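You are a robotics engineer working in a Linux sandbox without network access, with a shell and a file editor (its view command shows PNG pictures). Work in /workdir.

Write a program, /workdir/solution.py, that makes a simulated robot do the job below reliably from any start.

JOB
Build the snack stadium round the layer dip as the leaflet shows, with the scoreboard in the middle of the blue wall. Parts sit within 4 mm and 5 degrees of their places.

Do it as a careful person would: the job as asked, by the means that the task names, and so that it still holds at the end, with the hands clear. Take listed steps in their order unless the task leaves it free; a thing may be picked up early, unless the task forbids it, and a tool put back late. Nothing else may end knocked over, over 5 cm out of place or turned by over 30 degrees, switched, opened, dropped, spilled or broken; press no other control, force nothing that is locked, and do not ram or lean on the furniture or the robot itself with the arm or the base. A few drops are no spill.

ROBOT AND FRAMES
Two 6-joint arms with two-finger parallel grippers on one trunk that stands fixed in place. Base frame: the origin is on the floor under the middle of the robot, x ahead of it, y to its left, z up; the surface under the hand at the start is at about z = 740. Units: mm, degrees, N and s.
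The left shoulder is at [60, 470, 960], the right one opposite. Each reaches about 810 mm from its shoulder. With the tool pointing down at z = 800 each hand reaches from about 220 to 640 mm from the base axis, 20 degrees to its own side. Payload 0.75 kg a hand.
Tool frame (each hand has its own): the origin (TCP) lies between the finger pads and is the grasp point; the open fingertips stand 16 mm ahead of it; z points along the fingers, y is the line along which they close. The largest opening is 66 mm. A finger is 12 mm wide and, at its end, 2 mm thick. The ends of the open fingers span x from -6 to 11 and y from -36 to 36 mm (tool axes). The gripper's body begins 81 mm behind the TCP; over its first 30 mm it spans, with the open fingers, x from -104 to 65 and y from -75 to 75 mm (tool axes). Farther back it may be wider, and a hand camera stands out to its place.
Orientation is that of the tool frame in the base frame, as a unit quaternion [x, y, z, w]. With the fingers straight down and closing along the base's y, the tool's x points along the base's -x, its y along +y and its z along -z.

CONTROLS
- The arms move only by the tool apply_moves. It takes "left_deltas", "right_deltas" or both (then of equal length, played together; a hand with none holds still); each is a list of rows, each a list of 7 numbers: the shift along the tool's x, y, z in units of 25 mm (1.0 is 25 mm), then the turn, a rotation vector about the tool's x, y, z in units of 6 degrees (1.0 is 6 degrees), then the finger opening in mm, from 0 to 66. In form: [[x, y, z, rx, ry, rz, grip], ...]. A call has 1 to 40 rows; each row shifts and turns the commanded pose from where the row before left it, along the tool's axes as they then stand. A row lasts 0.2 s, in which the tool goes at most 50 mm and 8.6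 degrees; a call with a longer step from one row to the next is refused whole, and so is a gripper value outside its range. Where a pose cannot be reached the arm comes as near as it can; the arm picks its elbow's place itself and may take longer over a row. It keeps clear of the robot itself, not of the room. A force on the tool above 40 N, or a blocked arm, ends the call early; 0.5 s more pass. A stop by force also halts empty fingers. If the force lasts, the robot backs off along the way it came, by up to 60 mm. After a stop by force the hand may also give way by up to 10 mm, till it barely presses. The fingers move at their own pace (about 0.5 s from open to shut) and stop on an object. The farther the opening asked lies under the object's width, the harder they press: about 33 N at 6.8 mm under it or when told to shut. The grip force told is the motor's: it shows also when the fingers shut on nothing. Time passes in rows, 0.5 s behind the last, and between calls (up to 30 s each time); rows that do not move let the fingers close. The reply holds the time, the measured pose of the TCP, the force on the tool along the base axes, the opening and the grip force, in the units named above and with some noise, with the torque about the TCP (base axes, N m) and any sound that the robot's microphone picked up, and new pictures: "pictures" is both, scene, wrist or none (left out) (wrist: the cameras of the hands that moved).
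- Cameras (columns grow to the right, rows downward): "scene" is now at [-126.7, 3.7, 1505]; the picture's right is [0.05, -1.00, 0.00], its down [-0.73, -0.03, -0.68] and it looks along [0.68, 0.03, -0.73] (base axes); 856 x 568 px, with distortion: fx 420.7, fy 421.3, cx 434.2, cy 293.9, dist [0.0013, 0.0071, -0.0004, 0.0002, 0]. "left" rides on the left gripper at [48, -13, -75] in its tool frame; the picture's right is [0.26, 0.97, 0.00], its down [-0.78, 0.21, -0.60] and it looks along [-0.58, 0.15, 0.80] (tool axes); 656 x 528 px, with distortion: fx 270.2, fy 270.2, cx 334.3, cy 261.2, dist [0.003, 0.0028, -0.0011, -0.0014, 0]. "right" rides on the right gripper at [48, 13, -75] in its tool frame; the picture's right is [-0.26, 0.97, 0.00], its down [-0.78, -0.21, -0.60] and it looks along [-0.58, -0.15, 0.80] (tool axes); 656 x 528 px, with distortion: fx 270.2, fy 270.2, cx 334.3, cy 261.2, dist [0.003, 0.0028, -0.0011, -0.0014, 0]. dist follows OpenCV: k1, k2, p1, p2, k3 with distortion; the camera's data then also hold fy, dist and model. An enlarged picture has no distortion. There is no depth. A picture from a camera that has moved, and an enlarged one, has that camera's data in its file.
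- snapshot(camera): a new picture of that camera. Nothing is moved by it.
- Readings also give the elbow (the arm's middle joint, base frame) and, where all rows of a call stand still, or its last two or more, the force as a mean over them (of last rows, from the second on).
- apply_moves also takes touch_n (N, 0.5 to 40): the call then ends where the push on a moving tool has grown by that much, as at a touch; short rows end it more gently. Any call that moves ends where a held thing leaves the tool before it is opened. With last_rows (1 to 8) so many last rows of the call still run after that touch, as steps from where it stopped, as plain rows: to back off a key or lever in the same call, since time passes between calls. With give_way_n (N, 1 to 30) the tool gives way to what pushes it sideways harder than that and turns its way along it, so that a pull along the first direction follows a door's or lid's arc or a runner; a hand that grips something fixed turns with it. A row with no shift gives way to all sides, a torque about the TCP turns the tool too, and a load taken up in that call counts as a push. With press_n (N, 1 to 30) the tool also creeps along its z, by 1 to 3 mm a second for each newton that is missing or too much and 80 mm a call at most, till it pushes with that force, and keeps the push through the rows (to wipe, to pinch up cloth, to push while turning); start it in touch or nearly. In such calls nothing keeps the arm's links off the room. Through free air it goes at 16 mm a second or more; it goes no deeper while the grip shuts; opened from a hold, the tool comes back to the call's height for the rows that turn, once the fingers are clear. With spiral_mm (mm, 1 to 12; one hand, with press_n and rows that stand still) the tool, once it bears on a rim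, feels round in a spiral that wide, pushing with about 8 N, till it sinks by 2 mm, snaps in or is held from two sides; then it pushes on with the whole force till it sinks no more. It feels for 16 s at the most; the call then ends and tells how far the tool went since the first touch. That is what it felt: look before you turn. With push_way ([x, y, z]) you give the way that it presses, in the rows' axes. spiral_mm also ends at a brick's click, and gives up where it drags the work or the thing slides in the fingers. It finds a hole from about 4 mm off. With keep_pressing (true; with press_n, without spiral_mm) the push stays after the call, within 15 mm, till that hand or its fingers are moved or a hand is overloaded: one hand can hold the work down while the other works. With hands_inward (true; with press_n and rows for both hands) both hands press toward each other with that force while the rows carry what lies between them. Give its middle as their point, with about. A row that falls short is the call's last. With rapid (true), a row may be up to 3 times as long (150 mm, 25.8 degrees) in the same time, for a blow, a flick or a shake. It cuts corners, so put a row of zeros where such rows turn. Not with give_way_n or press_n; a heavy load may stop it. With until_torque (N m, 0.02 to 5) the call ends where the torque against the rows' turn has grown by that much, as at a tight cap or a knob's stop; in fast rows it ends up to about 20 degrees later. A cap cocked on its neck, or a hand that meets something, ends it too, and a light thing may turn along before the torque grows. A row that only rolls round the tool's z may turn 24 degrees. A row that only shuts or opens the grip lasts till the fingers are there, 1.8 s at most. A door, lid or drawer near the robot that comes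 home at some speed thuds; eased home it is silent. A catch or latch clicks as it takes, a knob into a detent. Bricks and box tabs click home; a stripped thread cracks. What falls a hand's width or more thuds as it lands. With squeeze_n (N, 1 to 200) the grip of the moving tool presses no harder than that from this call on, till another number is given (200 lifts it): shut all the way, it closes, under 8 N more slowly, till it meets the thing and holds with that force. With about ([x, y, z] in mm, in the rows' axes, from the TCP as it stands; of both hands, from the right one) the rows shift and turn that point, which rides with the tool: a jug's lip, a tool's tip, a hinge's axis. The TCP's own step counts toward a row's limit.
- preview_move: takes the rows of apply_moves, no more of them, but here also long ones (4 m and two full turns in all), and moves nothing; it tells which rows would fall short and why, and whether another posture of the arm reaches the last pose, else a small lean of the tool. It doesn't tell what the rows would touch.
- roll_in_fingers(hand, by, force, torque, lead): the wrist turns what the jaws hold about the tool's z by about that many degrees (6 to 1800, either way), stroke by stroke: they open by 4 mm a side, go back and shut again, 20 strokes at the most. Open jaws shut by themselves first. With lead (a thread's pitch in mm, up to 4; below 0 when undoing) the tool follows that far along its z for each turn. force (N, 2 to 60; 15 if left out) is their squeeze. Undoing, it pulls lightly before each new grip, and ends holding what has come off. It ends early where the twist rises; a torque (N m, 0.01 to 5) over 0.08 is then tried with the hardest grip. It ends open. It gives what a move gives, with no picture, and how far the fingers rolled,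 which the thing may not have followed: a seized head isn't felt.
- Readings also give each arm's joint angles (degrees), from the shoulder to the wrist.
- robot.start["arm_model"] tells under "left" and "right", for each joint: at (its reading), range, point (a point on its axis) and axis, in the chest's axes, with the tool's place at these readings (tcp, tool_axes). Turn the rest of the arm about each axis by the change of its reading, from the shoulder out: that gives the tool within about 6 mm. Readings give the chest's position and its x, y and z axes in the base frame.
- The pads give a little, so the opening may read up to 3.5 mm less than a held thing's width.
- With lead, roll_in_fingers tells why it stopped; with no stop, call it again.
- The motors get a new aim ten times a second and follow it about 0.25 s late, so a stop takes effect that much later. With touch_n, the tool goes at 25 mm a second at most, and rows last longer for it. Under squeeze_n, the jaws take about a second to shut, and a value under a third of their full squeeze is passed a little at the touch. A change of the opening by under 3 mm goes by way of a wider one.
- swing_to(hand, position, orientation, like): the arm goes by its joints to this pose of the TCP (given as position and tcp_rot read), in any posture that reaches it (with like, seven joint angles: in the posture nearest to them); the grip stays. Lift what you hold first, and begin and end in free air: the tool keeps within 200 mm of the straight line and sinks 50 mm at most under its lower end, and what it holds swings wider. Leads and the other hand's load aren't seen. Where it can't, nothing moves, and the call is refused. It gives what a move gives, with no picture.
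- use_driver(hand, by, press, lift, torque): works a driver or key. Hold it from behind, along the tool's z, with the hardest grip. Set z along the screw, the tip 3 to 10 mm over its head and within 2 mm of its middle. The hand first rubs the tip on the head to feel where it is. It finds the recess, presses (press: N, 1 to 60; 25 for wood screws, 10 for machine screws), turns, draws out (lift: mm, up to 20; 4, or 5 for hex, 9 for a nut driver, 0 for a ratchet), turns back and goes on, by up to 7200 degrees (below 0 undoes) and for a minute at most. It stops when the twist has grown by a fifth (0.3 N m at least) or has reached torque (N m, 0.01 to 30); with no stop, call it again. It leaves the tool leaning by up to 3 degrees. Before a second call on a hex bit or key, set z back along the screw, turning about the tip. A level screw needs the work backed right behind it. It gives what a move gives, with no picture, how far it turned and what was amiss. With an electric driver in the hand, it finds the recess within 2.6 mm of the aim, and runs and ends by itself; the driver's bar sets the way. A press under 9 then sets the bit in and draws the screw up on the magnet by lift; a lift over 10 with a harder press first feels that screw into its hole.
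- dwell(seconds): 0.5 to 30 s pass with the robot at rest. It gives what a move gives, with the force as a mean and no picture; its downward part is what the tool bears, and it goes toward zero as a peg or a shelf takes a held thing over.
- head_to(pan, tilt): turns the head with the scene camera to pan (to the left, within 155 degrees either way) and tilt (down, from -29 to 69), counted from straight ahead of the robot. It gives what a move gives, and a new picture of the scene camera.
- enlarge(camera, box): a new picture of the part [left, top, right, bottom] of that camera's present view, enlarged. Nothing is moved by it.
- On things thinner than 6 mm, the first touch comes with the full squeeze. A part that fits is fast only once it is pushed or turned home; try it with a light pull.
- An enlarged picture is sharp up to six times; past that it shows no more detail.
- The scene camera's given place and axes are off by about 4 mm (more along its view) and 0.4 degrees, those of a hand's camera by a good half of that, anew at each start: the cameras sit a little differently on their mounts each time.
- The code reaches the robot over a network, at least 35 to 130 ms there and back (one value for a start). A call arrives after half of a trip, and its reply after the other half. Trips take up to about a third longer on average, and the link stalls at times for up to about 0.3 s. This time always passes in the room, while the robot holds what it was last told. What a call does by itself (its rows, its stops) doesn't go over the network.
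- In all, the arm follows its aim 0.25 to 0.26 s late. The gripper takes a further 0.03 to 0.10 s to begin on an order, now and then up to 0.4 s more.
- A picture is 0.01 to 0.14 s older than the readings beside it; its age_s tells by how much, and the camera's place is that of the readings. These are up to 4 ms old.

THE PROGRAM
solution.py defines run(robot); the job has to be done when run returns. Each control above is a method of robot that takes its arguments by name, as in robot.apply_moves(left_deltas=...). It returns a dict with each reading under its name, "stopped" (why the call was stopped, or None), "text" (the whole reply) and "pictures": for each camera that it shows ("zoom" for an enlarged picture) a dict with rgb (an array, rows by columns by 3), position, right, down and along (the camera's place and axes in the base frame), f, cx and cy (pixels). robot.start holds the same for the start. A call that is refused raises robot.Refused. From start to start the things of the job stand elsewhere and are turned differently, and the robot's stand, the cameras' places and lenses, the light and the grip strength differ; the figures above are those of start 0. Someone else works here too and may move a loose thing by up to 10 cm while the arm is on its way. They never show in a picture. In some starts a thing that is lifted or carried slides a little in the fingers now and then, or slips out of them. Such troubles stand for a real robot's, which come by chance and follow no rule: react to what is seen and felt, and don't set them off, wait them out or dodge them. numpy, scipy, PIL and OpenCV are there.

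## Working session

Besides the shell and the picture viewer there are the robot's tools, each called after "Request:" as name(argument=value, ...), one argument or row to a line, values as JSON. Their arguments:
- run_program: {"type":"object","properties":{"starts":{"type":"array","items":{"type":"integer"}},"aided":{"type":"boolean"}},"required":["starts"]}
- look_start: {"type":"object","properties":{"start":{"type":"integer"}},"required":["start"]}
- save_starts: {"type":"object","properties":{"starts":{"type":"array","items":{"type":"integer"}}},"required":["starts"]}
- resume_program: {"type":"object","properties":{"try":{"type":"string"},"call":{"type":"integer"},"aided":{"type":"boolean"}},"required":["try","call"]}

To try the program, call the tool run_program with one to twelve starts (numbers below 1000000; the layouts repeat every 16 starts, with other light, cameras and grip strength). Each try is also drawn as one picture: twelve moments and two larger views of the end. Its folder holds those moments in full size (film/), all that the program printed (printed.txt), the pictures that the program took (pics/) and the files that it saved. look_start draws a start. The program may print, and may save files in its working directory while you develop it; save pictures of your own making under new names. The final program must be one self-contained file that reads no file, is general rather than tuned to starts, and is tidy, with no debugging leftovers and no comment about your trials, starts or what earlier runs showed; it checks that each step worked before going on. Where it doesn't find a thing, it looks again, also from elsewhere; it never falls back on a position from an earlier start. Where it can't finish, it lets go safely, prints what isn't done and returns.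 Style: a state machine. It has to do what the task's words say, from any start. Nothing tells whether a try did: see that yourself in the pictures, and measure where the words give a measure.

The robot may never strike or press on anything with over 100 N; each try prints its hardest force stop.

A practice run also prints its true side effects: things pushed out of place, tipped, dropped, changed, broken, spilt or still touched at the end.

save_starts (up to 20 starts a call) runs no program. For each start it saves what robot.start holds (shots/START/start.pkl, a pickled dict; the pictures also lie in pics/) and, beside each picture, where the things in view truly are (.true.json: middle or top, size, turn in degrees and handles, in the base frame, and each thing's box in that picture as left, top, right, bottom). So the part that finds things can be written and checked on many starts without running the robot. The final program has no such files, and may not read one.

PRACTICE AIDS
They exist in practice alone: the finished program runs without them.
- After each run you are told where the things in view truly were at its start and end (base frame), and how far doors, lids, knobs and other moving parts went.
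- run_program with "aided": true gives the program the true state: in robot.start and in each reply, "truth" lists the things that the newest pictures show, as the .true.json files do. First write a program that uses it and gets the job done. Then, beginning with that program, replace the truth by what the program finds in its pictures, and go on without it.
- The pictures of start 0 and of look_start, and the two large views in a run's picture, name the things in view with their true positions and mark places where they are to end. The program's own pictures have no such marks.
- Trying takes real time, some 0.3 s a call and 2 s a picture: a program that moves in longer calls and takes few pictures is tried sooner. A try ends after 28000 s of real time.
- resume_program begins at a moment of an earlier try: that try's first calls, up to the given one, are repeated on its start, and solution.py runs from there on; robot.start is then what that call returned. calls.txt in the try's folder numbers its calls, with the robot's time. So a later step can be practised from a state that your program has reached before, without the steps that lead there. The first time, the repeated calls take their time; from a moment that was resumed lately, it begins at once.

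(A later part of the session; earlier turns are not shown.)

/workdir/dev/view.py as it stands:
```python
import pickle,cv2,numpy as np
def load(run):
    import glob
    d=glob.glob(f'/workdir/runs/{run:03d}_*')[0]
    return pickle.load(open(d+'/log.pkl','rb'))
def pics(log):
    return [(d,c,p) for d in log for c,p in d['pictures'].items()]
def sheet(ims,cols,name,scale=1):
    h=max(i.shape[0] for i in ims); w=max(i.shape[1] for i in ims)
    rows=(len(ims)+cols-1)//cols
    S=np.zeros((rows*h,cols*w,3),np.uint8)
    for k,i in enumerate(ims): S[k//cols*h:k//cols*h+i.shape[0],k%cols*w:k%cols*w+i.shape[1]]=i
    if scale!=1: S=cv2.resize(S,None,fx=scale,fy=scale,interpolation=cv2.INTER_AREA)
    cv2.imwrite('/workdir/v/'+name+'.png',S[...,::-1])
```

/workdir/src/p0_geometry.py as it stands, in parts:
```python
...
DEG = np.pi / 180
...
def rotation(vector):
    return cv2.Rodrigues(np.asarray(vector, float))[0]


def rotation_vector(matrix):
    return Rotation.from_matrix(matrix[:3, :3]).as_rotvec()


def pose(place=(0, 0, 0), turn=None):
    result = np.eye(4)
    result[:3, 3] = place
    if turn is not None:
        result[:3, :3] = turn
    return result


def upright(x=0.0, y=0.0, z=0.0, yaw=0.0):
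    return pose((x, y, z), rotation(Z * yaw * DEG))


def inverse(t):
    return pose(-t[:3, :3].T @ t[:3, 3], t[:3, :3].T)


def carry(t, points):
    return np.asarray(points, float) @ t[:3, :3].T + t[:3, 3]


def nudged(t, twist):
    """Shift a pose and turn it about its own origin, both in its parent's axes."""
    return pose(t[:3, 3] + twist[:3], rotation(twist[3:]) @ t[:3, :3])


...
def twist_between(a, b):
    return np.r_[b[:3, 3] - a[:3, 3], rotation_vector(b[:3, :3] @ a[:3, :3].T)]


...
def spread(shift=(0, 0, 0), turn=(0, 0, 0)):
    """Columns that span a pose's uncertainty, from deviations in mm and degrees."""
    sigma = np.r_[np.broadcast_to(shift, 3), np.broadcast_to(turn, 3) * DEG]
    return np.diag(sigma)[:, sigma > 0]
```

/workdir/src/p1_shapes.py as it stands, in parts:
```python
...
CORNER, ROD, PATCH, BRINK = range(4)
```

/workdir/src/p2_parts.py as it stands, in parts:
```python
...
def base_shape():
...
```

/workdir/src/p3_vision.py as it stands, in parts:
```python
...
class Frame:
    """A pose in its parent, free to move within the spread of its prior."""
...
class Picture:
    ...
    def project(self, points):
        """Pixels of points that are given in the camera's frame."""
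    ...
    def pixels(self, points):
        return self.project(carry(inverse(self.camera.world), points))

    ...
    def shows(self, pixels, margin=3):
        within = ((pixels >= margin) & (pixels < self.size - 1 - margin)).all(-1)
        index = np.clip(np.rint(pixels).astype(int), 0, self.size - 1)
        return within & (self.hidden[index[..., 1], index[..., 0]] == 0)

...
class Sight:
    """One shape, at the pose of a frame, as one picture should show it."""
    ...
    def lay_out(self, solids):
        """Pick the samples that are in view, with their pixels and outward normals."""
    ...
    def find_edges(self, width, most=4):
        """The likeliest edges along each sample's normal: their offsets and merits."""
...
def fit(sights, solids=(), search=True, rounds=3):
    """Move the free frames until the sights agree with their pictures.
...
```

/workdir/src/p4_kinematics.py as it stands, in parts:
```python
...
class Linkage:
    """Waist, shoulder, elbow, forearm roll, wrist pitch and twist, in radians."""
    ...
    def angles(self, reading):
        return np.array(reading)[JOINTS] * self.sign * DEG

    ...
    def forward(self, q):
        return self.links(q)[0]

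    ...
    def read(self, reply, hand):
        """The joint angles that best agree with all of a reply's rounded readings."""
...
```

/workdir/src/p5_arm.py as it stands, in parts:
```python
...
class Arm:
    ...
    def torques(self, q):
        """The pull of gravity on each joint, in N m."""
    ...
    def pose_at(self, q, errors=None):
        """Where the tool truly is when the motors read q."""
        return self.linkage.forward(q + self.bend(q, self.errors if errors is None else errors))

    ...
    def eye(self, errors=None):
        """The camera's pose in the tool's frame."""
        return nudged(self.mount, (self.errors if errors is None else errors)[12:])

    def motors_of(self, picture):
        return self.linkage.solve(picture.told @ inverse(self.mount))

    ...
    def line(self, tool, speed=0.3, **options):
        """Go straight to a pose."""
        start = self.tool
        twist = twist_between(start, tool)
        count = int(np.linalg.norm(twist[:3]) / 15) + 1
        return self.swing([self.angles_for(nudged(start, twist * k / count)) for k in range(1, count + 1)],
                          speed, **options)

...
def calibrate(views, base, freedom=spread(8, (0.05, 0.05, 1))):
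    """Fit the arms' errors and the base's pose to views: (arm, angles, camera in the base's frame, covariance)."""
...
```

```bash
cd /workdir/dev; cat > a8.py <<'E'
exec(open('lib.py').read())
def loadrun(n,s):
    d=f'/workdir/runs/{n:03d}_start{s}'
    return (*pickle.load(open(d+'/log.pkl','rb')),pickle.load(open(d+'/extra.pkl','rb')))
BASE=base_shape();out={}
for s in (0,1,2,3,5,12):
    st,log,ex=loadrun(7,s);rb=type('R',(),{'start':st});A={h:Arm(rb,h) for h in('left','right')}
    t=[t for t in st['truth'] if t['name']=='stadium base'][0];base=upright(*t['centre'][:2],740,t['yaw'])
    V=[]
    for d in log:
        if d['tag']!='cal': continue
        a=A[d['hand']];pic=Picture(d['pictures'][a.hand],a.white);pic.camera=Frame(pic.told,spread(7,2.5))
        pic.hidden=cv2.dilate((pic.rgb.max(2)<55).astype(np.uint8),np.ones((7,7)))
        sg=Sight(pic,BASE,Frame(base),most=400);fit([sg],rounds=5)
        V.append((a.hand,a.motors_of(pic),inverse(base)@pic.camera.local,pic.camera.covariance,d['q'][a.hand],sg.agreement,d['pictures'][a.hand]['age_s'],pic.told))
    out[s]=({k:v for k,v in st.items() if k!='pictures'}|{'pictures':{h:dict(st['pictures'][h]) for h in A}},base,V)
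pickle.dump(out,open('cal7.pkl','wb'))
E
python3 a8.py; cat > a9.py <<'E'
exec(open('lib.py').read())
out=pickle.load(open('cal7.pkl','rb'))
for s,(st,base,V) in out.items():
    rb=type('R',(),{'start':st});A={h:Arm(rb,h) for h in('left','right')}
    views=[(A[v[0]],*v[1:4]) for v in V]
    b2,res=calibrate(views,base)
    print(s,twist_between(base,b2)*[1,1,1,57.3,57.3,57.3],res)
    for a in A.values(): print('  ',a.errors/np.r_[np.full(12,DEG),1,1,1,DEG,DEG,DEG],a.mount[:3,3])
    if s in(2,):
      for (a,q,cam,cov),v in zip(views,V):
        print('     ',a.hand[0],twist_between(a.pose_at(q)@a.eye(),b2@cam)*[1,1,1,57.3,57.3,57.3],(q-v[4])/DEG,round(v[5],2),v[6],np.sqrt(np.diag(cov))[:3])
E
python3 a9.py
```

```text
0 [-3.68  1.24 -0.64 -0.11  0.03  0.21] [1.3  2.18 1.2  0.71 1.53 0.65 1.18 0.97 1.48 1.56 0.38 0.85 1.   0.42]
   [ 0.13  0.4   0.03  0.32  2.14  2.49  0.   -0.01 -0.09 -0.21  0.22  0.    1.62 -1.09 -2.   -0.11 -0.24  0.03] [ 47.31 -12.29 -75.04]
   [ 0.81  0.58 -1.04 -1.45  1.57  2.77 -0.    0.    0.01  0.33  0.06 -0.    0.26 -0.49  0.75  0.23 -0.03  0.04] [ 48.06  12.91 -75.15]
1 [-0.5   0.54  0.1  -0.03  0.01  0.  ] [0.94 1.19 0.6  0.52 0.75 0.43 0.3  0.57 0.63 1.06 0.55 0.75 0.3  0.47]
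   [ 0.25 -0.21  0.24 -0.35 -0.23  2.65 -0.    0.    0.05 -0.05 -0.04  0.   -3.49 -0.56  0.74  0.06  0.01  0.05] [ 47.35 -13.03 -75.11]
   [-0.38  0.06 -0.03  1.07  0.18  7.12 -0.   -0.01  0.01 -0.03 -0.18  0.   -1.26  0.5   1.47  0.08  0.26  0.06] [ 47.86  12.89 -75.15]
2 [ 2.32  8.49 -1.47 -0.01 -0.02  0.75] [1.27 1.21 1.75 1.88 1.77 1.07 1.01 1.43 0.92 1.19 1.13 1.13 0.84 1.05]
   [-0.44  0.27 -0.12  3.84  1.78  0.08  0.    0.   -0.03  0.3   0.1  -0.   -0.19  0.22 -1.92  0.25  0.23 -0.  ] [ 47.42 -12.21 -75.15]
   [ 0.25  0.17  0.16  2.26 -2.87  3.37  0.   -0.01 -0.04  0.05 -0.07  0.   -0.79 -0.93  2.66 -0.09  0.09  0.04] [ 48.2   12.64 -74.93]
      l [ 0.22 -0.04  0.22 -0.05  0.08  0.01] [-0.01 -0.12  0.25 -0.   -0.17 -0.02] 0.99 0.03 [0.6  0.35 0.39]
      l [ 0.29 -0.1   0.06  0.06  0.05  0.  ] [-0.01  0.01 -0.05 -0.02  0.   -0.03] 0.99 0.028 [0.29 0.45 0.31]
      l [-0.01 -0.09 -0.08  0.01 -0.1   0.03] [ 0.06 -0.1   0.2  -0.07  0.    0.09] 0.97 0.018 [0.7  0.21 0.3 ]
      l [ 0.1   0.19  0.05  0.    0.03 -0.13] [ 0.03 -0.07  0.2  -0.06 -0.19  0.01] 0.95 0.035 [0.3  0.35 0.49]
      l [-0.09  0.1   0.06  0.02  0.06  0.08] [ 0.09 -0.11  0.21 -0.01 -0.08  0.04] 0.99 0.048 [0.52 0.35 0.23]
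      l [-0.03 -0.05  0.   -0.04  0.03  0.03] [-0.02  0.11 -0.18  0.08  0.07 -0.04] 1.0 0.031 [0.51 0.59 0.29]
      l [ 0.51  0.4   0.28 -0.03  0.06 -0.  ] [-0.01 -0.06  0.12 -0.04 -0.02 -0.05] 0.98 0.037 [1.02 0.71 0.8 ]
      r [-0.35  0.01  0.21  0.02 -0.04 -0.02] [-0.02  0.04 -0.07  0.01  0.03 -0.04] 0.99 0.018 [0.48 0.45 0.44]
      r [-0.14  0.07  0.04 -0.02 -0.08 -0.01] [ 0.04 -0.07  0.06  0.05 -0.02  0.1 ] 0.96 0.026 [0.64 0.22 0.29]
      r [ 0.32 -0.1  -0.    0.03  0.03 -0.01] [-0.01 -0.03 -0.01 -0.01  0.06  0.02] 0.97 0.039 [0.26 0.47 0.3 ]
      r [-0.08  0.07 -0.15 -0.    0.    0.05] [ 0.03 -0.05 -0.06 -0.1   0.1   0.14] 0.96 0.036 [0.24 0.43 0.45]
      r [ 0.16 -0.03 -0.26  0.02  0.05 -0.03] [ 0.07 -0.07  0.11  0.01  0.06  0.13] 0.98 0.049 [0.49 0.36 0.3 ]
      r [ 0.04 -0.13  0.02  0.03  0.04 -0.05] [-0.03 -0.06  0.07 -0.05 -0.02  0.01] 0.99 0.033 [0.54 0.64 0.22]
      r [ 0.06 -0.34  0.09  0.01 -0.01  0.05] [ 0.03  0.04 -0.09  0.01 -0.    0.08] 0.98 0.025 [0.61 0.78 0.62]
3 [ 2.23  4.15 -0.56 -0.11  0.03  0.56] [1.63 2.85 0.99 2.33 1.13 1.03 1.59 0.99 1.91 2.06 0.81 1.43 1.1  0.79]
   [ 0.88 -0.15  0.   -0.59  0.34 -1.13 -0.    0.02  0.02 -0.26  0.69 -0.   -0.75 -2.17 -0.07 -0.05 -0.15  0.02] [ 47.98 -12.73 -75.01]
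   [-0.35 -0.24  0.25  2.2  -1.74 -3.23 -0.    0.01 -0.02  0.08 -0.07 -0.   -1.24  0.78 -0.34  0.04 -0.03 -0.05] [ 47.45  12.25 -75.12]
5 [-0.3   0.42  0.1  -0.01 -0.05  0.23] [0.77 0.63 0.67 0.65 0.62 0.72 0.86 0.83 0.99 0.81 0.48 0.67 0.76 0.55]
   [ 0.26  0.06 -0.01 -0.57  0.37  0.29 -0.   -0.02  0.02 -0.01 -0.25 -0.   -1.08 -0.34  1.79  0.09  0.05  0.01] [ 47.33 -12.49 -74.95]
   [ 0.69  0.18 -0.29 -1.62 -0.22 -0.42  0.   -0.    0.01  0.11  0.09 -0.    0.22 -1.57  0.66  0.15  0.11  0.02] [ 48.04  12.6  -75.29]
12 [ 2.4  -0.2  -0.99  0.09 -0.02 -0.47] [1.26 1.26 1.22 1.03 0.79 1.06 1.21 1.   0.82 0.94 0.73 0.83 0.79 0.99]
   [-0.53  0.17  0.07  0.93 -0.85 -0.34  0.    0.   -0.1   0.18 -0.12 -0.   -2.68 -1.23  1.16  0.14  0.08  0.03] [ 47.72 -12.4  -75.13]
   [ 0.    0.19  0.05 -0.32 -0.5  -0.91  0.   -0.01 -0.03  0.    0.18 -0.   -0.18  1.4  -1.88 -0.    0.02 -0.03] [ 47.82  12.75 -75.26]
```

```bash
cd /workdir/dev; cat > a6.py <<'E'
exec(open('lib.py').read())
st,log=load(4)
K={h:Linkage(st,h) for h in('left','right')}
for h in K:
  print(h,K[h].upper,K[h].fore,K[h].hand,K[h].shoulder,K[h].kink/DEG)
  Ms=[];Rs=[]
  for d in log:
    if h in d['pictures']:
        pic=Picture(d['pictures'][h]);F=K[h].forward(K[h].angles(d[h+'_joint angles']))
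        T=pose(d[h+'_position'],Rotation.from_quat(d[h+'_tcp_rot']).as_matrix())
        Ms.append((T,F,pic.told))
  for ref in (0,1):
    Am=np.vstack([np.hstack([m[ref][:3,:3],np.eye(3)]) for m in Ms]);b=np.concatenate([m[2][:3,3]-m[ref][:3,3] for m in Ms])
    x=np.linalg.lstsq(Am,b,rcond=None)[0];print(' ref',ref,x,(Am@x-b).reshape(-1,3).std(0))
  D=np.array([twist_between(m[1],m[0]) for m in Ms])*[1,1,1,57.3,57.3,57.3];print(' tcp-fk',D.mean(0),D.std(0))
M={'left':[],'right':[]}
for s in range(16):
    st=pickle.load(open(f'../shots/{s}/start.pkl','rb'))
    for h in M:
        k=Linkage(st,h);T=pose(st[h+'_position'],Rotation.from_quat(st[h+'_tcp_rot']).as_matrix());told=Picture(st['pictures'][h]).told
        m=inverse(k.home)@told;m2=inverse(T)@told
        M[h].append(np.r_[m[:3,3],rotation_vector(m)/DEG,m2[:3,3],k.upper,k.fore,k.hand,k.kink/DEG,k.shoulder,twist_between(k.home,T)[:3]])
for h in M: print(np.mean(M[h],0),'\n',np.std(M[h],0))
print(st['arm_model']['left'])
E
python3 a6.py
```

```text
left 305.91624670814724 299.99096653066067 199.7252863310001 [ 59.9 469.9 960. ] 78.77048795866327
 ref 0 [ 47.61 -12.9  -74.99   0.44   0.32   0.13] [0.15 0.13 0.16]
 ref 1 [ 47.72 -12.93 -74.76   0.59   0.42   0.29] [0.18 0.13 0.34]
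 tcp-fk [ 0.14  0.07 -0.04 -0.07 -0.02  0.05] [0.2  0.18 0.32 0.06 0.09 0.05]
right 305.8478379848384 299.99153321385586 199.72255756423692 [  59.9 -470.1  960. ] 78.77681785058347
 ref 0 [ 47.78  12.68 -74.74  -0.19   0.16   0.3 ] [0.14 0.15 0.17]
 ref 1 [ 47.64  12.65 -74.93  -0.11   0.3    0.06] [0.21 0.2  0.34]
 tcp-fk [ 0.2   0.1  -0.01  0.   -0.02 -0.06] [0.24 0.24 0.36 0.06 0.07 0.06]
[ 47.59 -12.49 -75.08 -31.15 -23.99  72.44  47.55 -12.58 -75.09 305.86 300.   199.73  78.77  59.97 469.97 959.99  -0.02   0.07  -0.  ] 
 [0.24 0.29 0.11 0.05 0.04 0.07 0.27 0.3  0.12 0.03 0.04 0.02 0.   0.07 0.07 0.07 0.15 0.15 0.12]
[  47.86   12.69  -75.12  -25.67  -33.39  100.8    47.82   12.68  -75.11  305.86  300.    199.74   78.77   60.07 -470.03  959.99    0.02    0.06    0.04] 
 [0.25 0.27 0.14 0.06 0.04 0.06 0.24 0.24 0.16 0.03 0.04 0.04 0.01 0.13 0.07 0.07 0.08 0.14 0.08]
{'at': [39.68, 4.14, 0.0, 94.87, 0.12, 81.96, 39.63], 'range': [[-175.0, 175.0], [-104.0, 70.0], [0.0, 0.0], [2.0, 178.0], [-175.0, 175.0], [-105.0, 126.0], [-175.0, 175.0]], 'point': [[60.0, 470.0, -48.0], [60.0, 470.0, 0.0], [60.0, 470.0, 0.0], [122.4, 418.2, 294.9], [274.4, 292.1, 263.6], [350.4, 229.1, 247.9], [348.9, 230.0, 143.2]], 'axis': [[0.0, 0.0, -1.0], [0.6385, 0.7696, 0.0], [0.0, 0.0, 0.0], [0.6385, 0.7696, 0.0], [-0.7601, 0.6306, 0.1566], [0.6383, 0.7698, -0.002], [0.0144, -0.0093, 0.9999]], 'slides': [False, False, False, False, False, False, False], 'tcp': [347.6, 230.9, 48.2], 'tool_axes': [[-0.9999, -0.0003, 0.0136], [-0.0002, 1.0, 0.0093], [-0.0136, 0.0093, -0.9999]]}
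```

```bash
cd /workdir/dev; cat > a9.py <<'E'
exec(open('lib.py').read())
out=pickle.load(open('cal7.pkl','rb'))
for s,(st,base,V) in out.items():
    rb=type('R',(),{'start':st});A={h:Arm(rb,h) for h in('left','right')}
    views=[(A[v[0]],v[4],*v[2:4]) for v in V]
    b2,res=calibrate(views,base)
    print(s,twist_between(base,b2)*[1,1,1,57.3,57.3,57.3],res)
    for a in A.values(): print('  ',a.errors/np.r_[np.full(12,DEG),1,1,1,DEG,DEG,DEG])
E
python3 a9.py; grep -A3 'post near' ../runs/007_start12/printed.txt | cut -c1-600; grep -B1 'post near' ../runs/007_start12/printed.txt | cut -c1-600
```

```text
0 [-3.71  1.49 -0.57 -0.1   0.04  0.23] [0.92 2.35 1.83 1.3  1.05 0.76 0.98 0.96 1.32 1.84 1.03 1.04 1.33 0.93]
   [ 0.19  0.43 -0.19  0.3   2.16  2.53 -0.   -0.01 -0.03 -0.16  0.29 -0.    1.85 -1.33 -2.17 -0.13 -0.27  0.04]
   [ 0.86  0.7  -0.86 -1.42  1.63  2.82 -0.   -0.   -0.06  0.07 -0.15  0.   -0.11 -0.7   0.7   0.23 -0.05  0.04]
1 [-0.46  0.59 -0.02 -0.03  0.03  0.08] [1.15 1.35 0.71 0.6  0.62 0.7  0.8  0.74 0.8  0.76 0.66 0.79 0.48 0.52]
   [ 0.23 -0.21  0.4  -0.37 -0.19  2.55 -0.    0.01 -0.03 -0.1  -0.06 -0.   -3.17 -0.19  0.81  0.05  0.01  0.04]
   [-0.38  0.16 -0.21  1.04  0.25  7.08 -0.   -0.    0.   -0.21 -0.1   0.   -1.44  0.21  1.47  0.03  0.27  0.06]
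2 [ 2.48  8.65 -1.16  0.01 -0.03  0.85] [1.11 1.15 1.05 1.47 1.41 0.78 0.87 1.36 1.2  0.76 1.04 1.45 0.55 0.71]
   [-0.42  0.23 -0.26  3.86  1.83 -0.03 -0.    0.    0.01  0.27  0.16 -0.    0.08 -0.23 -2.01  0.28  0.2   0.  ]
   [ 0.23  0.15  0.19  2.28 -2.88  3.28 -0.   -0.01 -0.05  0.03 -0.11  0.   -1.34 -1.02  2.27 -0.12  0.06  0.04]
3 [ 1.94  3.42 -1.1  -0.1   0.01  0.5 ] [1.14 2.3  1.62 2.66 1.2  0.98 1.62 1.   1.27 1.43 1.23 1.28 0.53 1.47]
   [ 0.78 -0.1  -0.19 -0.62  0.35 -1.19  0.    0.02  0.09 -0.23  0.7  -0.   -1.08 -2.08 -0.07 -0.04 -0.28  0.02]
   [-0.42 -0.36  0.47  2.27 -1.77 -3.26  0.    0.01 -0.01  0.18 -0.26  0.   -1.    1.21  0.05  0.07 -0.15 -0.05]
5 [-0.43  0.41  0.19 -0.   -0.04  0.2 ] [0.76 0.43 0.69 0.69 0.8  0.48 0.69 1.06 0.58 1.   0.91 0.77 1.01 0.86]
   [ 0.3  -0.06  0.08 -0.57  0.34  0.33 -0.   -0.   -0.   -0.07 -0.07  0.   -0.75 -0.45  1.47  0.04  0.04  0.01]
   [ 0.76  0.05 -0.22 -1.65 -0.25 -0.31  0.    0.    0.02  0.15  0.03 -0.   -0.13 -1.5   1.    0.13  0.13  0.02]
12 [ 2.56 -0.35 -1.33  0.1   0.   -0.43] [1.51 1.42 1.04 0.71 0.98 0.88 1.53 1.07 0.93 1.99 0.96 1.12 1.37 0.65]
   [-0.51  0.32 -0.08  0.97 -0.85 -0.39  0.   -0.   -0.09  0.16 -0.2  -0.   -2.69 -1.37  1.06  0.16  0.09  0.03]
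   [-0.    0.07  0.43 -0.33 -0.55 -0.92  0.    0.01 -0.13 -0.08  0.18  0.   -0.22  1.17 -1.5   0.    0.04 -0.03]
post near left t 130.7 at [371.91 102.48 836.64] w 25.2 gf 32.7 F [-7.8, 6.2, 1.3] [-0.01 -0.01 -0.46 -0.05 -0.31 -0.18]
   truth [([411.0, 254.0, 782.0], -127.0, {'tilt': 0, 'foot_top_z': [740.0, 824.0]}), ([627.0, 234.0, 782.0], 9.0, {'tilt': 0, 'foot_top_z': [740.0, 824.0]}), ([288.0, 145.0, 782.0], 155.0, {'tilt': 0, 'foot_top_z': [740.0, 824.0]}), ([371.0, 100.0, 809.0], -1.0, {'tilt': 0, 'foot_top_z': [767.0, 851.0]})]
post dz 11.0 left t 132.5 at [371.71 102.96 833.56] w 25.2 gf 33.0 F [-9.1, 7.5, 1.3] [-0.21  0.46 -0.54  0.29  0.17 -0.08]
post dz 8.0 left t 133.2 at [372.35 102.46 832.45] w 25.2 gf 33.0 F [0.5, -1.7, 4.9] [ 0.42 -0.04  1.35 -0.02  0.09  0.05]
   truth [([411.0, 254.0, 782.0], -127.0, {'tilt': 0, 'foot_top_z': [740.0, 824.0]}), ([627.0, 234.0, 782.0], 9.0, {'tilt': 0, 'foot_top_z': [740.0, 824.0]}), ([288.0, 145.0, 782.0], 155.0, {'tilt': 0, 'foot_top_z': [740.0, 824.0]}), ([372.0, 99.0, 858.0], -1.0, {'tilt': 0, 'foot_top_z': [816.0, 900.0]})]
post near left t 130.7 at [371.91 102.48 836.64] w 25.2 gf 32.7 F [-7.8, 6.2, 1.3] [-0.01 -0.01 -0.46 -0.05 -0.31 -0.18]
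```

```bash
cd /workdir/dev; cat > a10.py <<'E'
exec(open('lib.py').read())
import copy,os
def loadrun(n,s):
    d=f'/workdir/runs/{n:03d}_start{s}'
    return (*pickle.load(open(d+'/log.pkl','rb')),pickle.load(open(d+'/extra.pkl','rb')))
BASE=base_shape()
if not os.path.exists('edges7.pkl'):
  out={}
  for s in (0,1,2,3,5,12):
    st,log,ex=loadrun(7,s);rb=type('R',(),{'start':st});A={h:Arm(rb,h) for h in('left','right')}
    t=[t for t in st['truth'] if t['name']=='stadium base'][0];base=upright(*t['centre'][:2],740,t['yaw'])
    V=[]
    for d in log:
        if d['tag']!='cal': continue
        a=A[d['hand']];pic=Picture(d['pictures'][a.hand],a.white);pic.camera=Frame(pic.told,spread(7,2.5))
        pic.hidden=cv2.dilate((pic.rgb.max(2)<55).astype(np.uint8),np.ones((7,7)))
        sg=Sight(pic,BASE,Frame(base),most=500);fit([sg],rounds=5)
        sg.lay_out([]);o,m=sg.find_edges(3,1);ok=(m[:,0]>.2)&(abs(o[:,0])<1.5)&(BASE.kind[sg.index]==BRINK)
        V.append((a.hand,d['q'][a.hand],carry(inverse(base),sg.points[ok]),sg.pixels[ok]+sg.normal[ok]*o[ok],sg.normal[ok],pic.focal,pic.centre,pic.lens,o[ok,0].std()))
    out[s]=({k:v for k,v in st.items() if k!='pictures'}|{'pictures':{h:dict(st['pictures'][h]) for h in A}},base,V)
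  pickle.dump(out,open('edges7.pkl','wb'))
out=pickle.load(open('edges7.pkl','rb'))
class P: project=Picture.project
groups={'off':np.array([1,1,1.5,2,2,3])*DEG,'sag':np.array([0,.1,.2,.4,.4,0])*DEG,'mount':np.r_[np.full(3,1.5),np.full(3,.2*DEG)],
 'shift':np.full(3,3.),'tilt':np.full(2,.3*DEG),'len':np.full(2,1.5),'intr':np.array([2,2,2.]),'k':np.array([.005,.002,.002])}
for s,(st,base,V) in out.items():
  rb=type('R',(),{'start':st});A={h:Arm(rb,h) for h in('left','right')}
  print(s,'single',np.mean([v[-1] for v in V]))
  for use in (('off','mount'),('off','sag','mount'),('off','mount','intr'),('off','mount','shift'),('off','mount','len'),('off','mount','tilt'),('off','mount','intr','k'),tuple(groups)):
    n=sum(len(groups[g]) for g in use)
    def un(x):
        d={g:np.zeros(len(v)) for g,v in groups.items()};i=0
        for g in use: d[g]=x[i:i+len(groups[g])]*groups[g];i+=len(groups[g])
        return d
    def f(x):
        B=nudged(base,spread(.3,(.01,.01,.3))@x[:6]);r=[]
        for h,q,pts,px,nr,fo,ce,le,_ in V:
            d=un(x[6+n*(h=='right'):][:n]);a=A[h];k=copy.copy(a.linkage);k.upper+=d['len'][0];k.fore+=d['len'][1];k.shoulder=k.shoulder+d['shift']
            T=k.forward(q+d['off']+d['sag']*a.torques(q));Rt=rotation(np.r_[d['tilt'],0]);T=pose(k.shoulder-Rt@k.shoulder,Rt)@T
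            p=P();p.focal=fo+d['intr'][0];p.centre=ce+d['intr'][1:];p.lens=le+np.array([d['k'][0],0,d['k'][1],d['k'][2],0])
            r.append(((p.project(carry(inverse(T@nudged(a.mount,d['mount']))@B,pts))-px)*nr).sum(1))
        return np.r_[np.concatenate(r)/.8,x]
    r=least_squares(f,np.zeros(6+2*n),max_nfev=6);m=len(r.fun)-len(r.x)
    print('  ',use[1:],'rms %.3f'%(r.fun[:m].std()*.8),'prior %.1f'%(r.x@r.x),*[un(r.x[6+n*i:][:n])[use[-1]]/(DEG if use[-1]=='tilt' else 1) for i in(0,1)] if len(use)==3 and 'sag' not in use else '')
E
time python3 a10.py
```

```text
0 single 0.11993011609493782
   ('mount',) rms 0.235 prior 282.8
   ('sag', 'mount') rms 0.226 prior 110.5
   ('mount', 'intr') rms 0.232 prior 274.8 [-0.58  0.27 -0.71] [-0.16  0.36  0.49]
   ('mount', 'shift') rms 0.214 prior 35.6 [ 5.06 -2.47 -0.21] [ 1.62  1.45 -0.48]
   ('mount', 'len') rms 0.217 prior 44.3 [3.4 2.5] [0.8  1.39]
   ('mount', 'tilt') rms 0.193 prior 156.3 [-0.43 -0.84] [ 0.26 -0.06]
   ('mount', 'intr', 'k') rms 0.232 prior 256.2
   ('sag', 'mount', 'shift', 'tilt', 'len', 'intr', 'k') rms 0.147 prior 18.3
1 single 0.13315878031155873
   ('mount',) rms 0.191 prior 32.4
   ('sag', 'mount') rms 0.182 prior 29.5
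   ('mount', 'intr') rms 0.189 prior 33.6 [ 0.19  0.22 -0.39] [-0.45 -0.02 -0.19]
   ('mount', 'shift') rms 0.186 prior 24.9 [1.36 0.53 1.9 ] [ 0.56 -0.53  0.26]
   ('mount', 'len') rms 0.190 prior 28.1 [1.01 0.22] [0.04 0.15]
   ('mount', 'tilt') rms 0.176 prior 23.6 [ 0.09 -0.2 ] [-0.07 -0.  ]
   ('mount', 'intr', 'k') rms 0.184 prior 28.4
   ('sag', 'mount', 'shift', 'tilt', 'len', 'intr', 'k') rms 0.153 prior 20.0
2 single 0.1580369180774608
   ('mount',) rms 0.261 prior 571.9
   ('sag', 'mount') rms 0.274 prior 271.4
   ('mount', 'intr') rms 0.258 prior 572.4 [-0.13 -0.32  0.53] [-0.36  0.17 -0.37]
   ('mount', 'shift') rms 0.226 prior 34.5 [ 2.54 -4.42  0.12] [-6.55 -3.05  1.6 ]
   ('mount', 'len') rms 0.277 prior 142.7 [2.74 2.33] [-4.19 -2.14]
   ('mount', 'tilt') rms 0.269 prior 315.2 [-0.71 -0.6 ] [-0.7   0.86]
   ('mount', 'intr', 'k') rms 0.253 prior 560.9
   ('sag', 'mount', 'shift', 'tilt', 'len', 'intr', 'k') rms 0.190 prior 42.1
3 single 0.1503242821333724
   ('mount',) rms 0.292 prior 245.3
   ('sag', 'mount') rms 0.246 prior 91.1
   ('mount', 'intr') rms 0.288 prior 244.2 [-1.05 -0.17 -1.19] [0.28 0.17 0.23]
   ('mount', 'shift') rms 0.280 prior 36.9 [ 1.82 -1.52 -0.94] [-5.14 -1.67  1.17]
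   ('mount', 'len') rms 0.291 prior 53.4 [2.17 0.23] [-3.04 -2.19]
   ('mount', 'tilt') rms 0.238 prior 107.7 [-0.4  -0.83] [-0.34  0.77]
   ('mount', 'intr', 'k') rms 0.284 prior 248.3
   ('sag', 'mount', 'shift', 'tilt', 'len', 'intr', 'k') rms 0.183 prior 31.6
5 single 0.13326202111450122
   ('mount',) rms 0.171 prior 15.4
   ('sag', 'mount') rms 0.160 prior 15.3
   ('mount', 'intr') rms 0.170 prior 14.6 [ 0.05 -0.01  0.18] [-0.35  0.02  0.25]
   ('mount', 'shift') rms 0.168 prior 8.6 [1.21 0.18 0.05] [-0.95  0.34 -1.37]
   ('mount', 'len') rms 0.169 prior 11.2 [0.42 0.24] [-0.98 -0.29]
   ('mount', 'tilt') rms 0.165 prior 10.9 [-0.11 -0.06] [-0.    0.17]
   ('mount', 'intr', 'k') rms 0.168 prior 13.7
   ('sag', 'mount', 'shift', 'tilt', 'len', 'intr', 'k') rms 0.149 prior 9.7
12 single 0.1270911521945203
   ('mount',) rms 0.238 prior 107.2
   ('sag', 'mount') rms 0.215 prior 64.5
   ('mount', 'intr') rms 0.230 prior 95.3 [ 1.55 -0.47  1.59] [ 0.48 -0.02 -0.65]
   ('mount', 'shift') rms 0.229 prior 29.8 [-5.47 -1.6  -0.  ] [-1.45  0.93  1.7 ]
   ('mount', 'len') rms 0.243 prior 58.5 [-1.48 -0.56] [-0.43 -0.18]
   ('mount', 'tilt') rms 0.206 prior 76.6 [0.05 0.39] [-0.09 -0.24]
   ('mount', 'intr', 'k') rms 0.229 prior 81.4
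   ('sag', 'mount', 'shift', 'tilt', 'len', 'intr', 'k') rms 0.160 prior 23.4
real	1m10.677s
user	1m44.343s
sys	0m0.311s
```

```bash
cd /workdir/dev; cat >> lib.py <<'E'
def loadrun(n,s):
    d=f'/workdir/runs/{n:03d}_start{s}'
    return (*pickle.load(open(d+'/log.pkl','rb')),pickle.load(open(d+'/extra.pkl','rb')))
def arms_of(st,ex=None):
    rb=type('R',(),{'start':st});A={h:Arm(rb,h) for h in('left','right')}
    if ex is not None:
        for h in A: A[h].errors[:18]=ex['errors'][h]
    return A
E
cat > t0.py <<'E'
exec(open('lib.py').read())
st,log,ex=loadrun(7,0)
S=[d for d in log if d['tag'].startswith('sil')];print([d['tag'] for d in S])
ims=[np.clip((d['pictures']['zoom']['rgb']/255.)**.55*255,0,255).astype(np.uint8) for d in S]
sheet(ims[:12],3,'sil',.7)
ims=[]
for s in (0,1,2,3,5,12):
    st,log,ex=loadrun(7,s);ims.append([d for d in log if d['tag']=='leaflet'][0]['pictures']['zoom']['rgb'])
sheet(ims,3,'leaf',.7)
E
python3 t0.py
```

```text
['sil 66 0 30', 'sil 66 45 30', 'sil 66 90 0', 'sil 66 135 0', 'sil 66 170 0', 'sil 66 100 50', 'sil 66 60 0', 'sil 66 20 0', 'sil 66 -45 0', 'sil 66 -90 0', 'sil 66 10 75', 'sil 66 90 85', 'sil 10 0 30', 'sil 10 90 0', 'sil 10 90 85']
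```

View /workdir/v/sil.png

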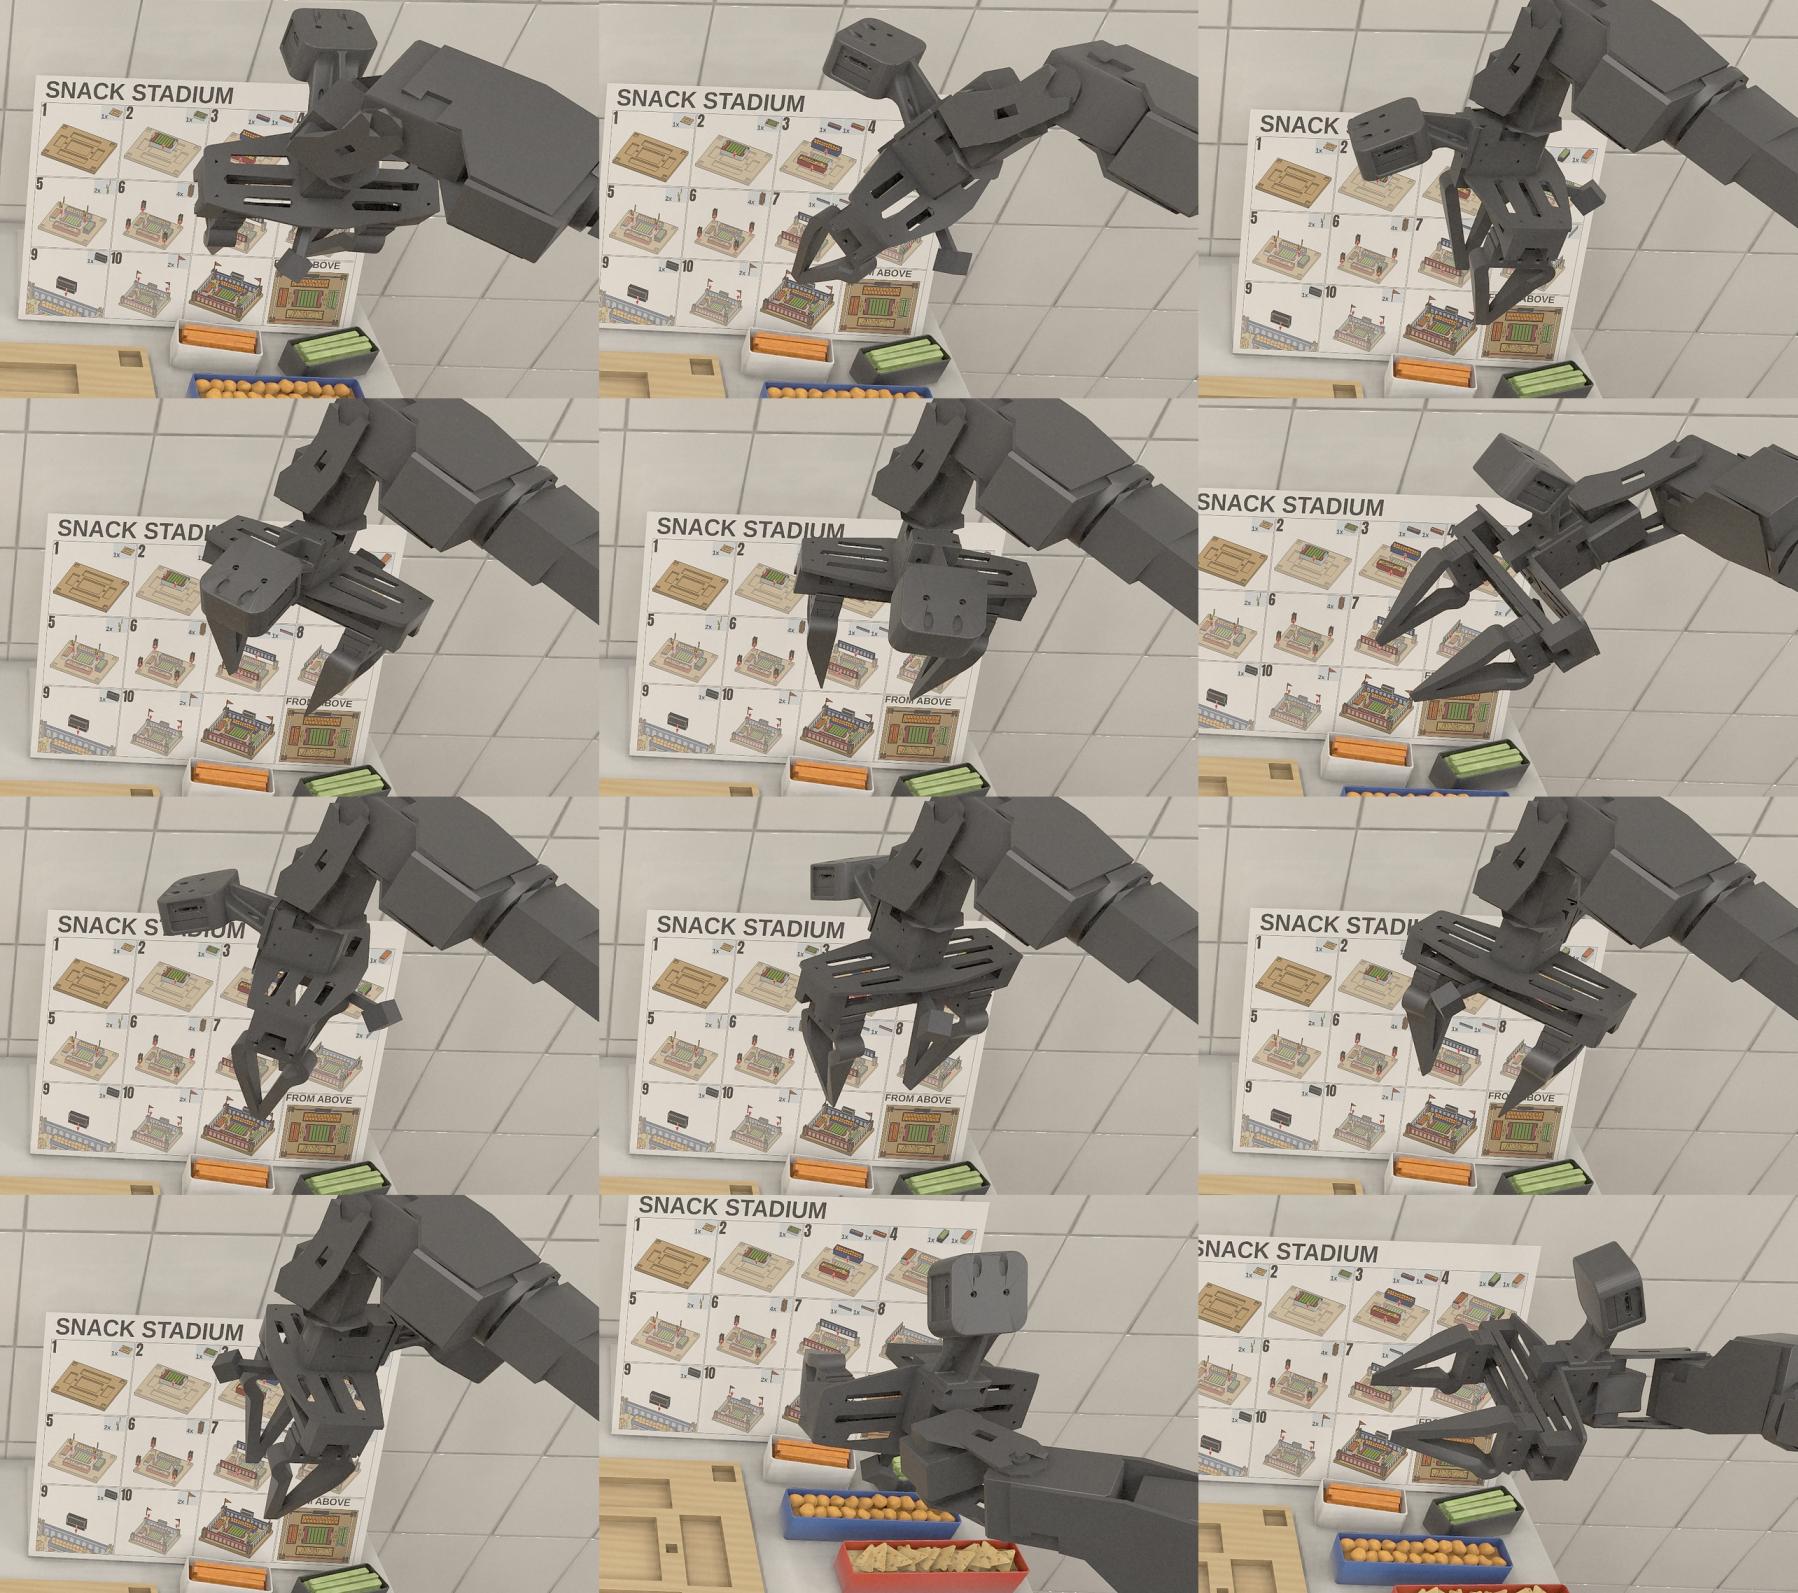

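View /workdir/v/leaf.png

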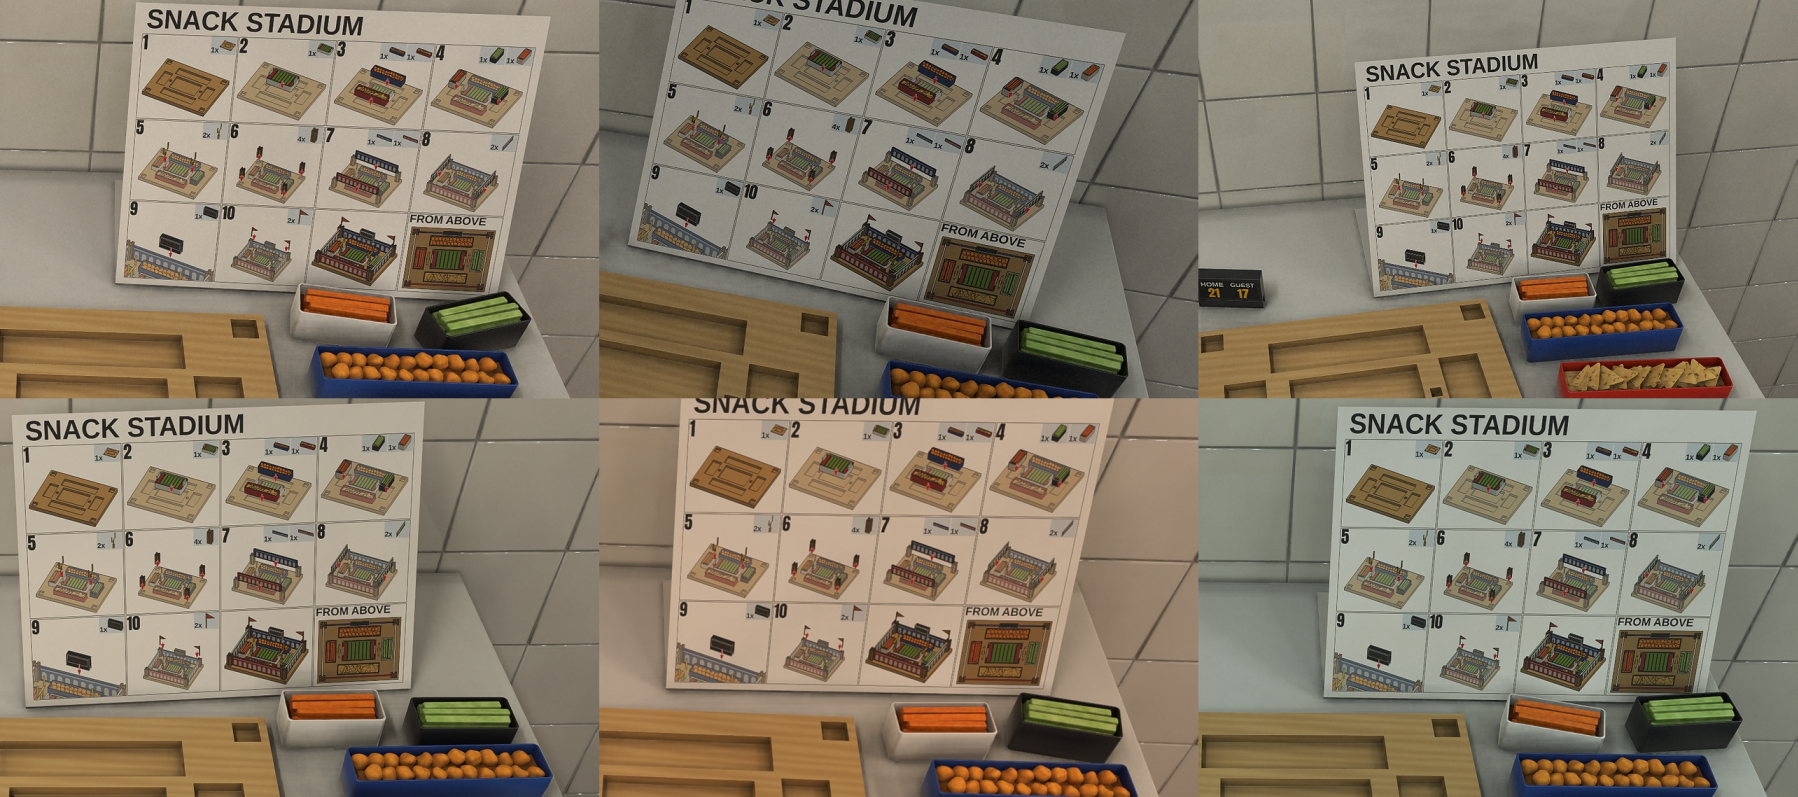

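```bash
cd /workdir/dev; cat > a11.py <<'E'
exec(open('lib.py').read())
st,log,ex=loadrun(7,0);A=arms_of(st,ex);a=A['right']
S=[d for d in log if d['tag'].startswith('sil 66')]
g=np.mgrid[-120:81:2.,-90:91:2.,-230:31:2.];P=g.reshape(3,-1).T
miss=np.zeros(len(P),np.int8)
told0=Picture(log[0]['pictures']['scene']).told
for d in S:
    pic=Picture(d['pictures']['zoom']);pic.camera=Frame(ex['scene']@inverse(told0)@pic.told)
    rgb=cv2.GaussianBlur(pic.rgb,(0,0),1).astype(int)
    dark=((rgb.max(2)<62)&(rgb.max(2)-rgb.min(2)<12)).astype(np.uint8)
    dark=cv2.morphologyEx(dark,cv2.MORPH_OPEN,np.ones((3,3)));dark=cv2.morphologyEx(dark,cv2.MORPH_CLOSE,np.ones((9,9)));dark=cv2.dilate(dark,np.ones((5,5)))
    px=pic.pixels(carry(a.pose_at(d['q']['right']),P));ok=pic.shows(px);i=np.clip(np.rint(px).astype(int),0,pic.size-1)
    miss+=ok&(dark[i[:,1],i[:,0]]==0)
V=(miss==0).reshape(g.shape[1:])
ims=[]
for ax,(o1,o2) in ((1,(-120,-230)),(0,(-90,-230)),(2,(-120,-90))):
    im=np.clip(255-V.sum(ax).T*6-(V.any(ax).T*90),0,255).astype(np.uint8);im=cv2.resize(im,None,fx=6,fy=6,interpolation=cv2.INTER_NEAREST);im=np.dstack([im]*3).copy()
    for v in range(-240,100,20):
        u=(v-o1)*3+3;cv2.line(im,(u,0),(u,999),(255,0,0) if v==0 else (120,160,255),1);cv2.putText(im,str(v),(u+1,12),0,.35,(255,0,0))
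        u=(v-o2)*3+3;cv2.line(im,(0,u),(999,u),(255,0,0) if v==0 else (120,160,255),1);cv2.putText(im,str(v),(0,u-2),0,.35,(255,0,0))
    ims.append(im)
sheet(ims,3,'hull')
st,log=load(4);P=pics(log)
sheet([np.clip((p['rgb']/255.)**.55*255,0,255).astype(np.uint8) for d,c,p in P[21:27]],3,'fing',.9);print([d['right_gripper_width'] for d,c,p in P[21:27]])
E
python3 a11.py
```

```text
[66.0, 46.0, 26.0, 12.0, 6.0, 0.0]
```

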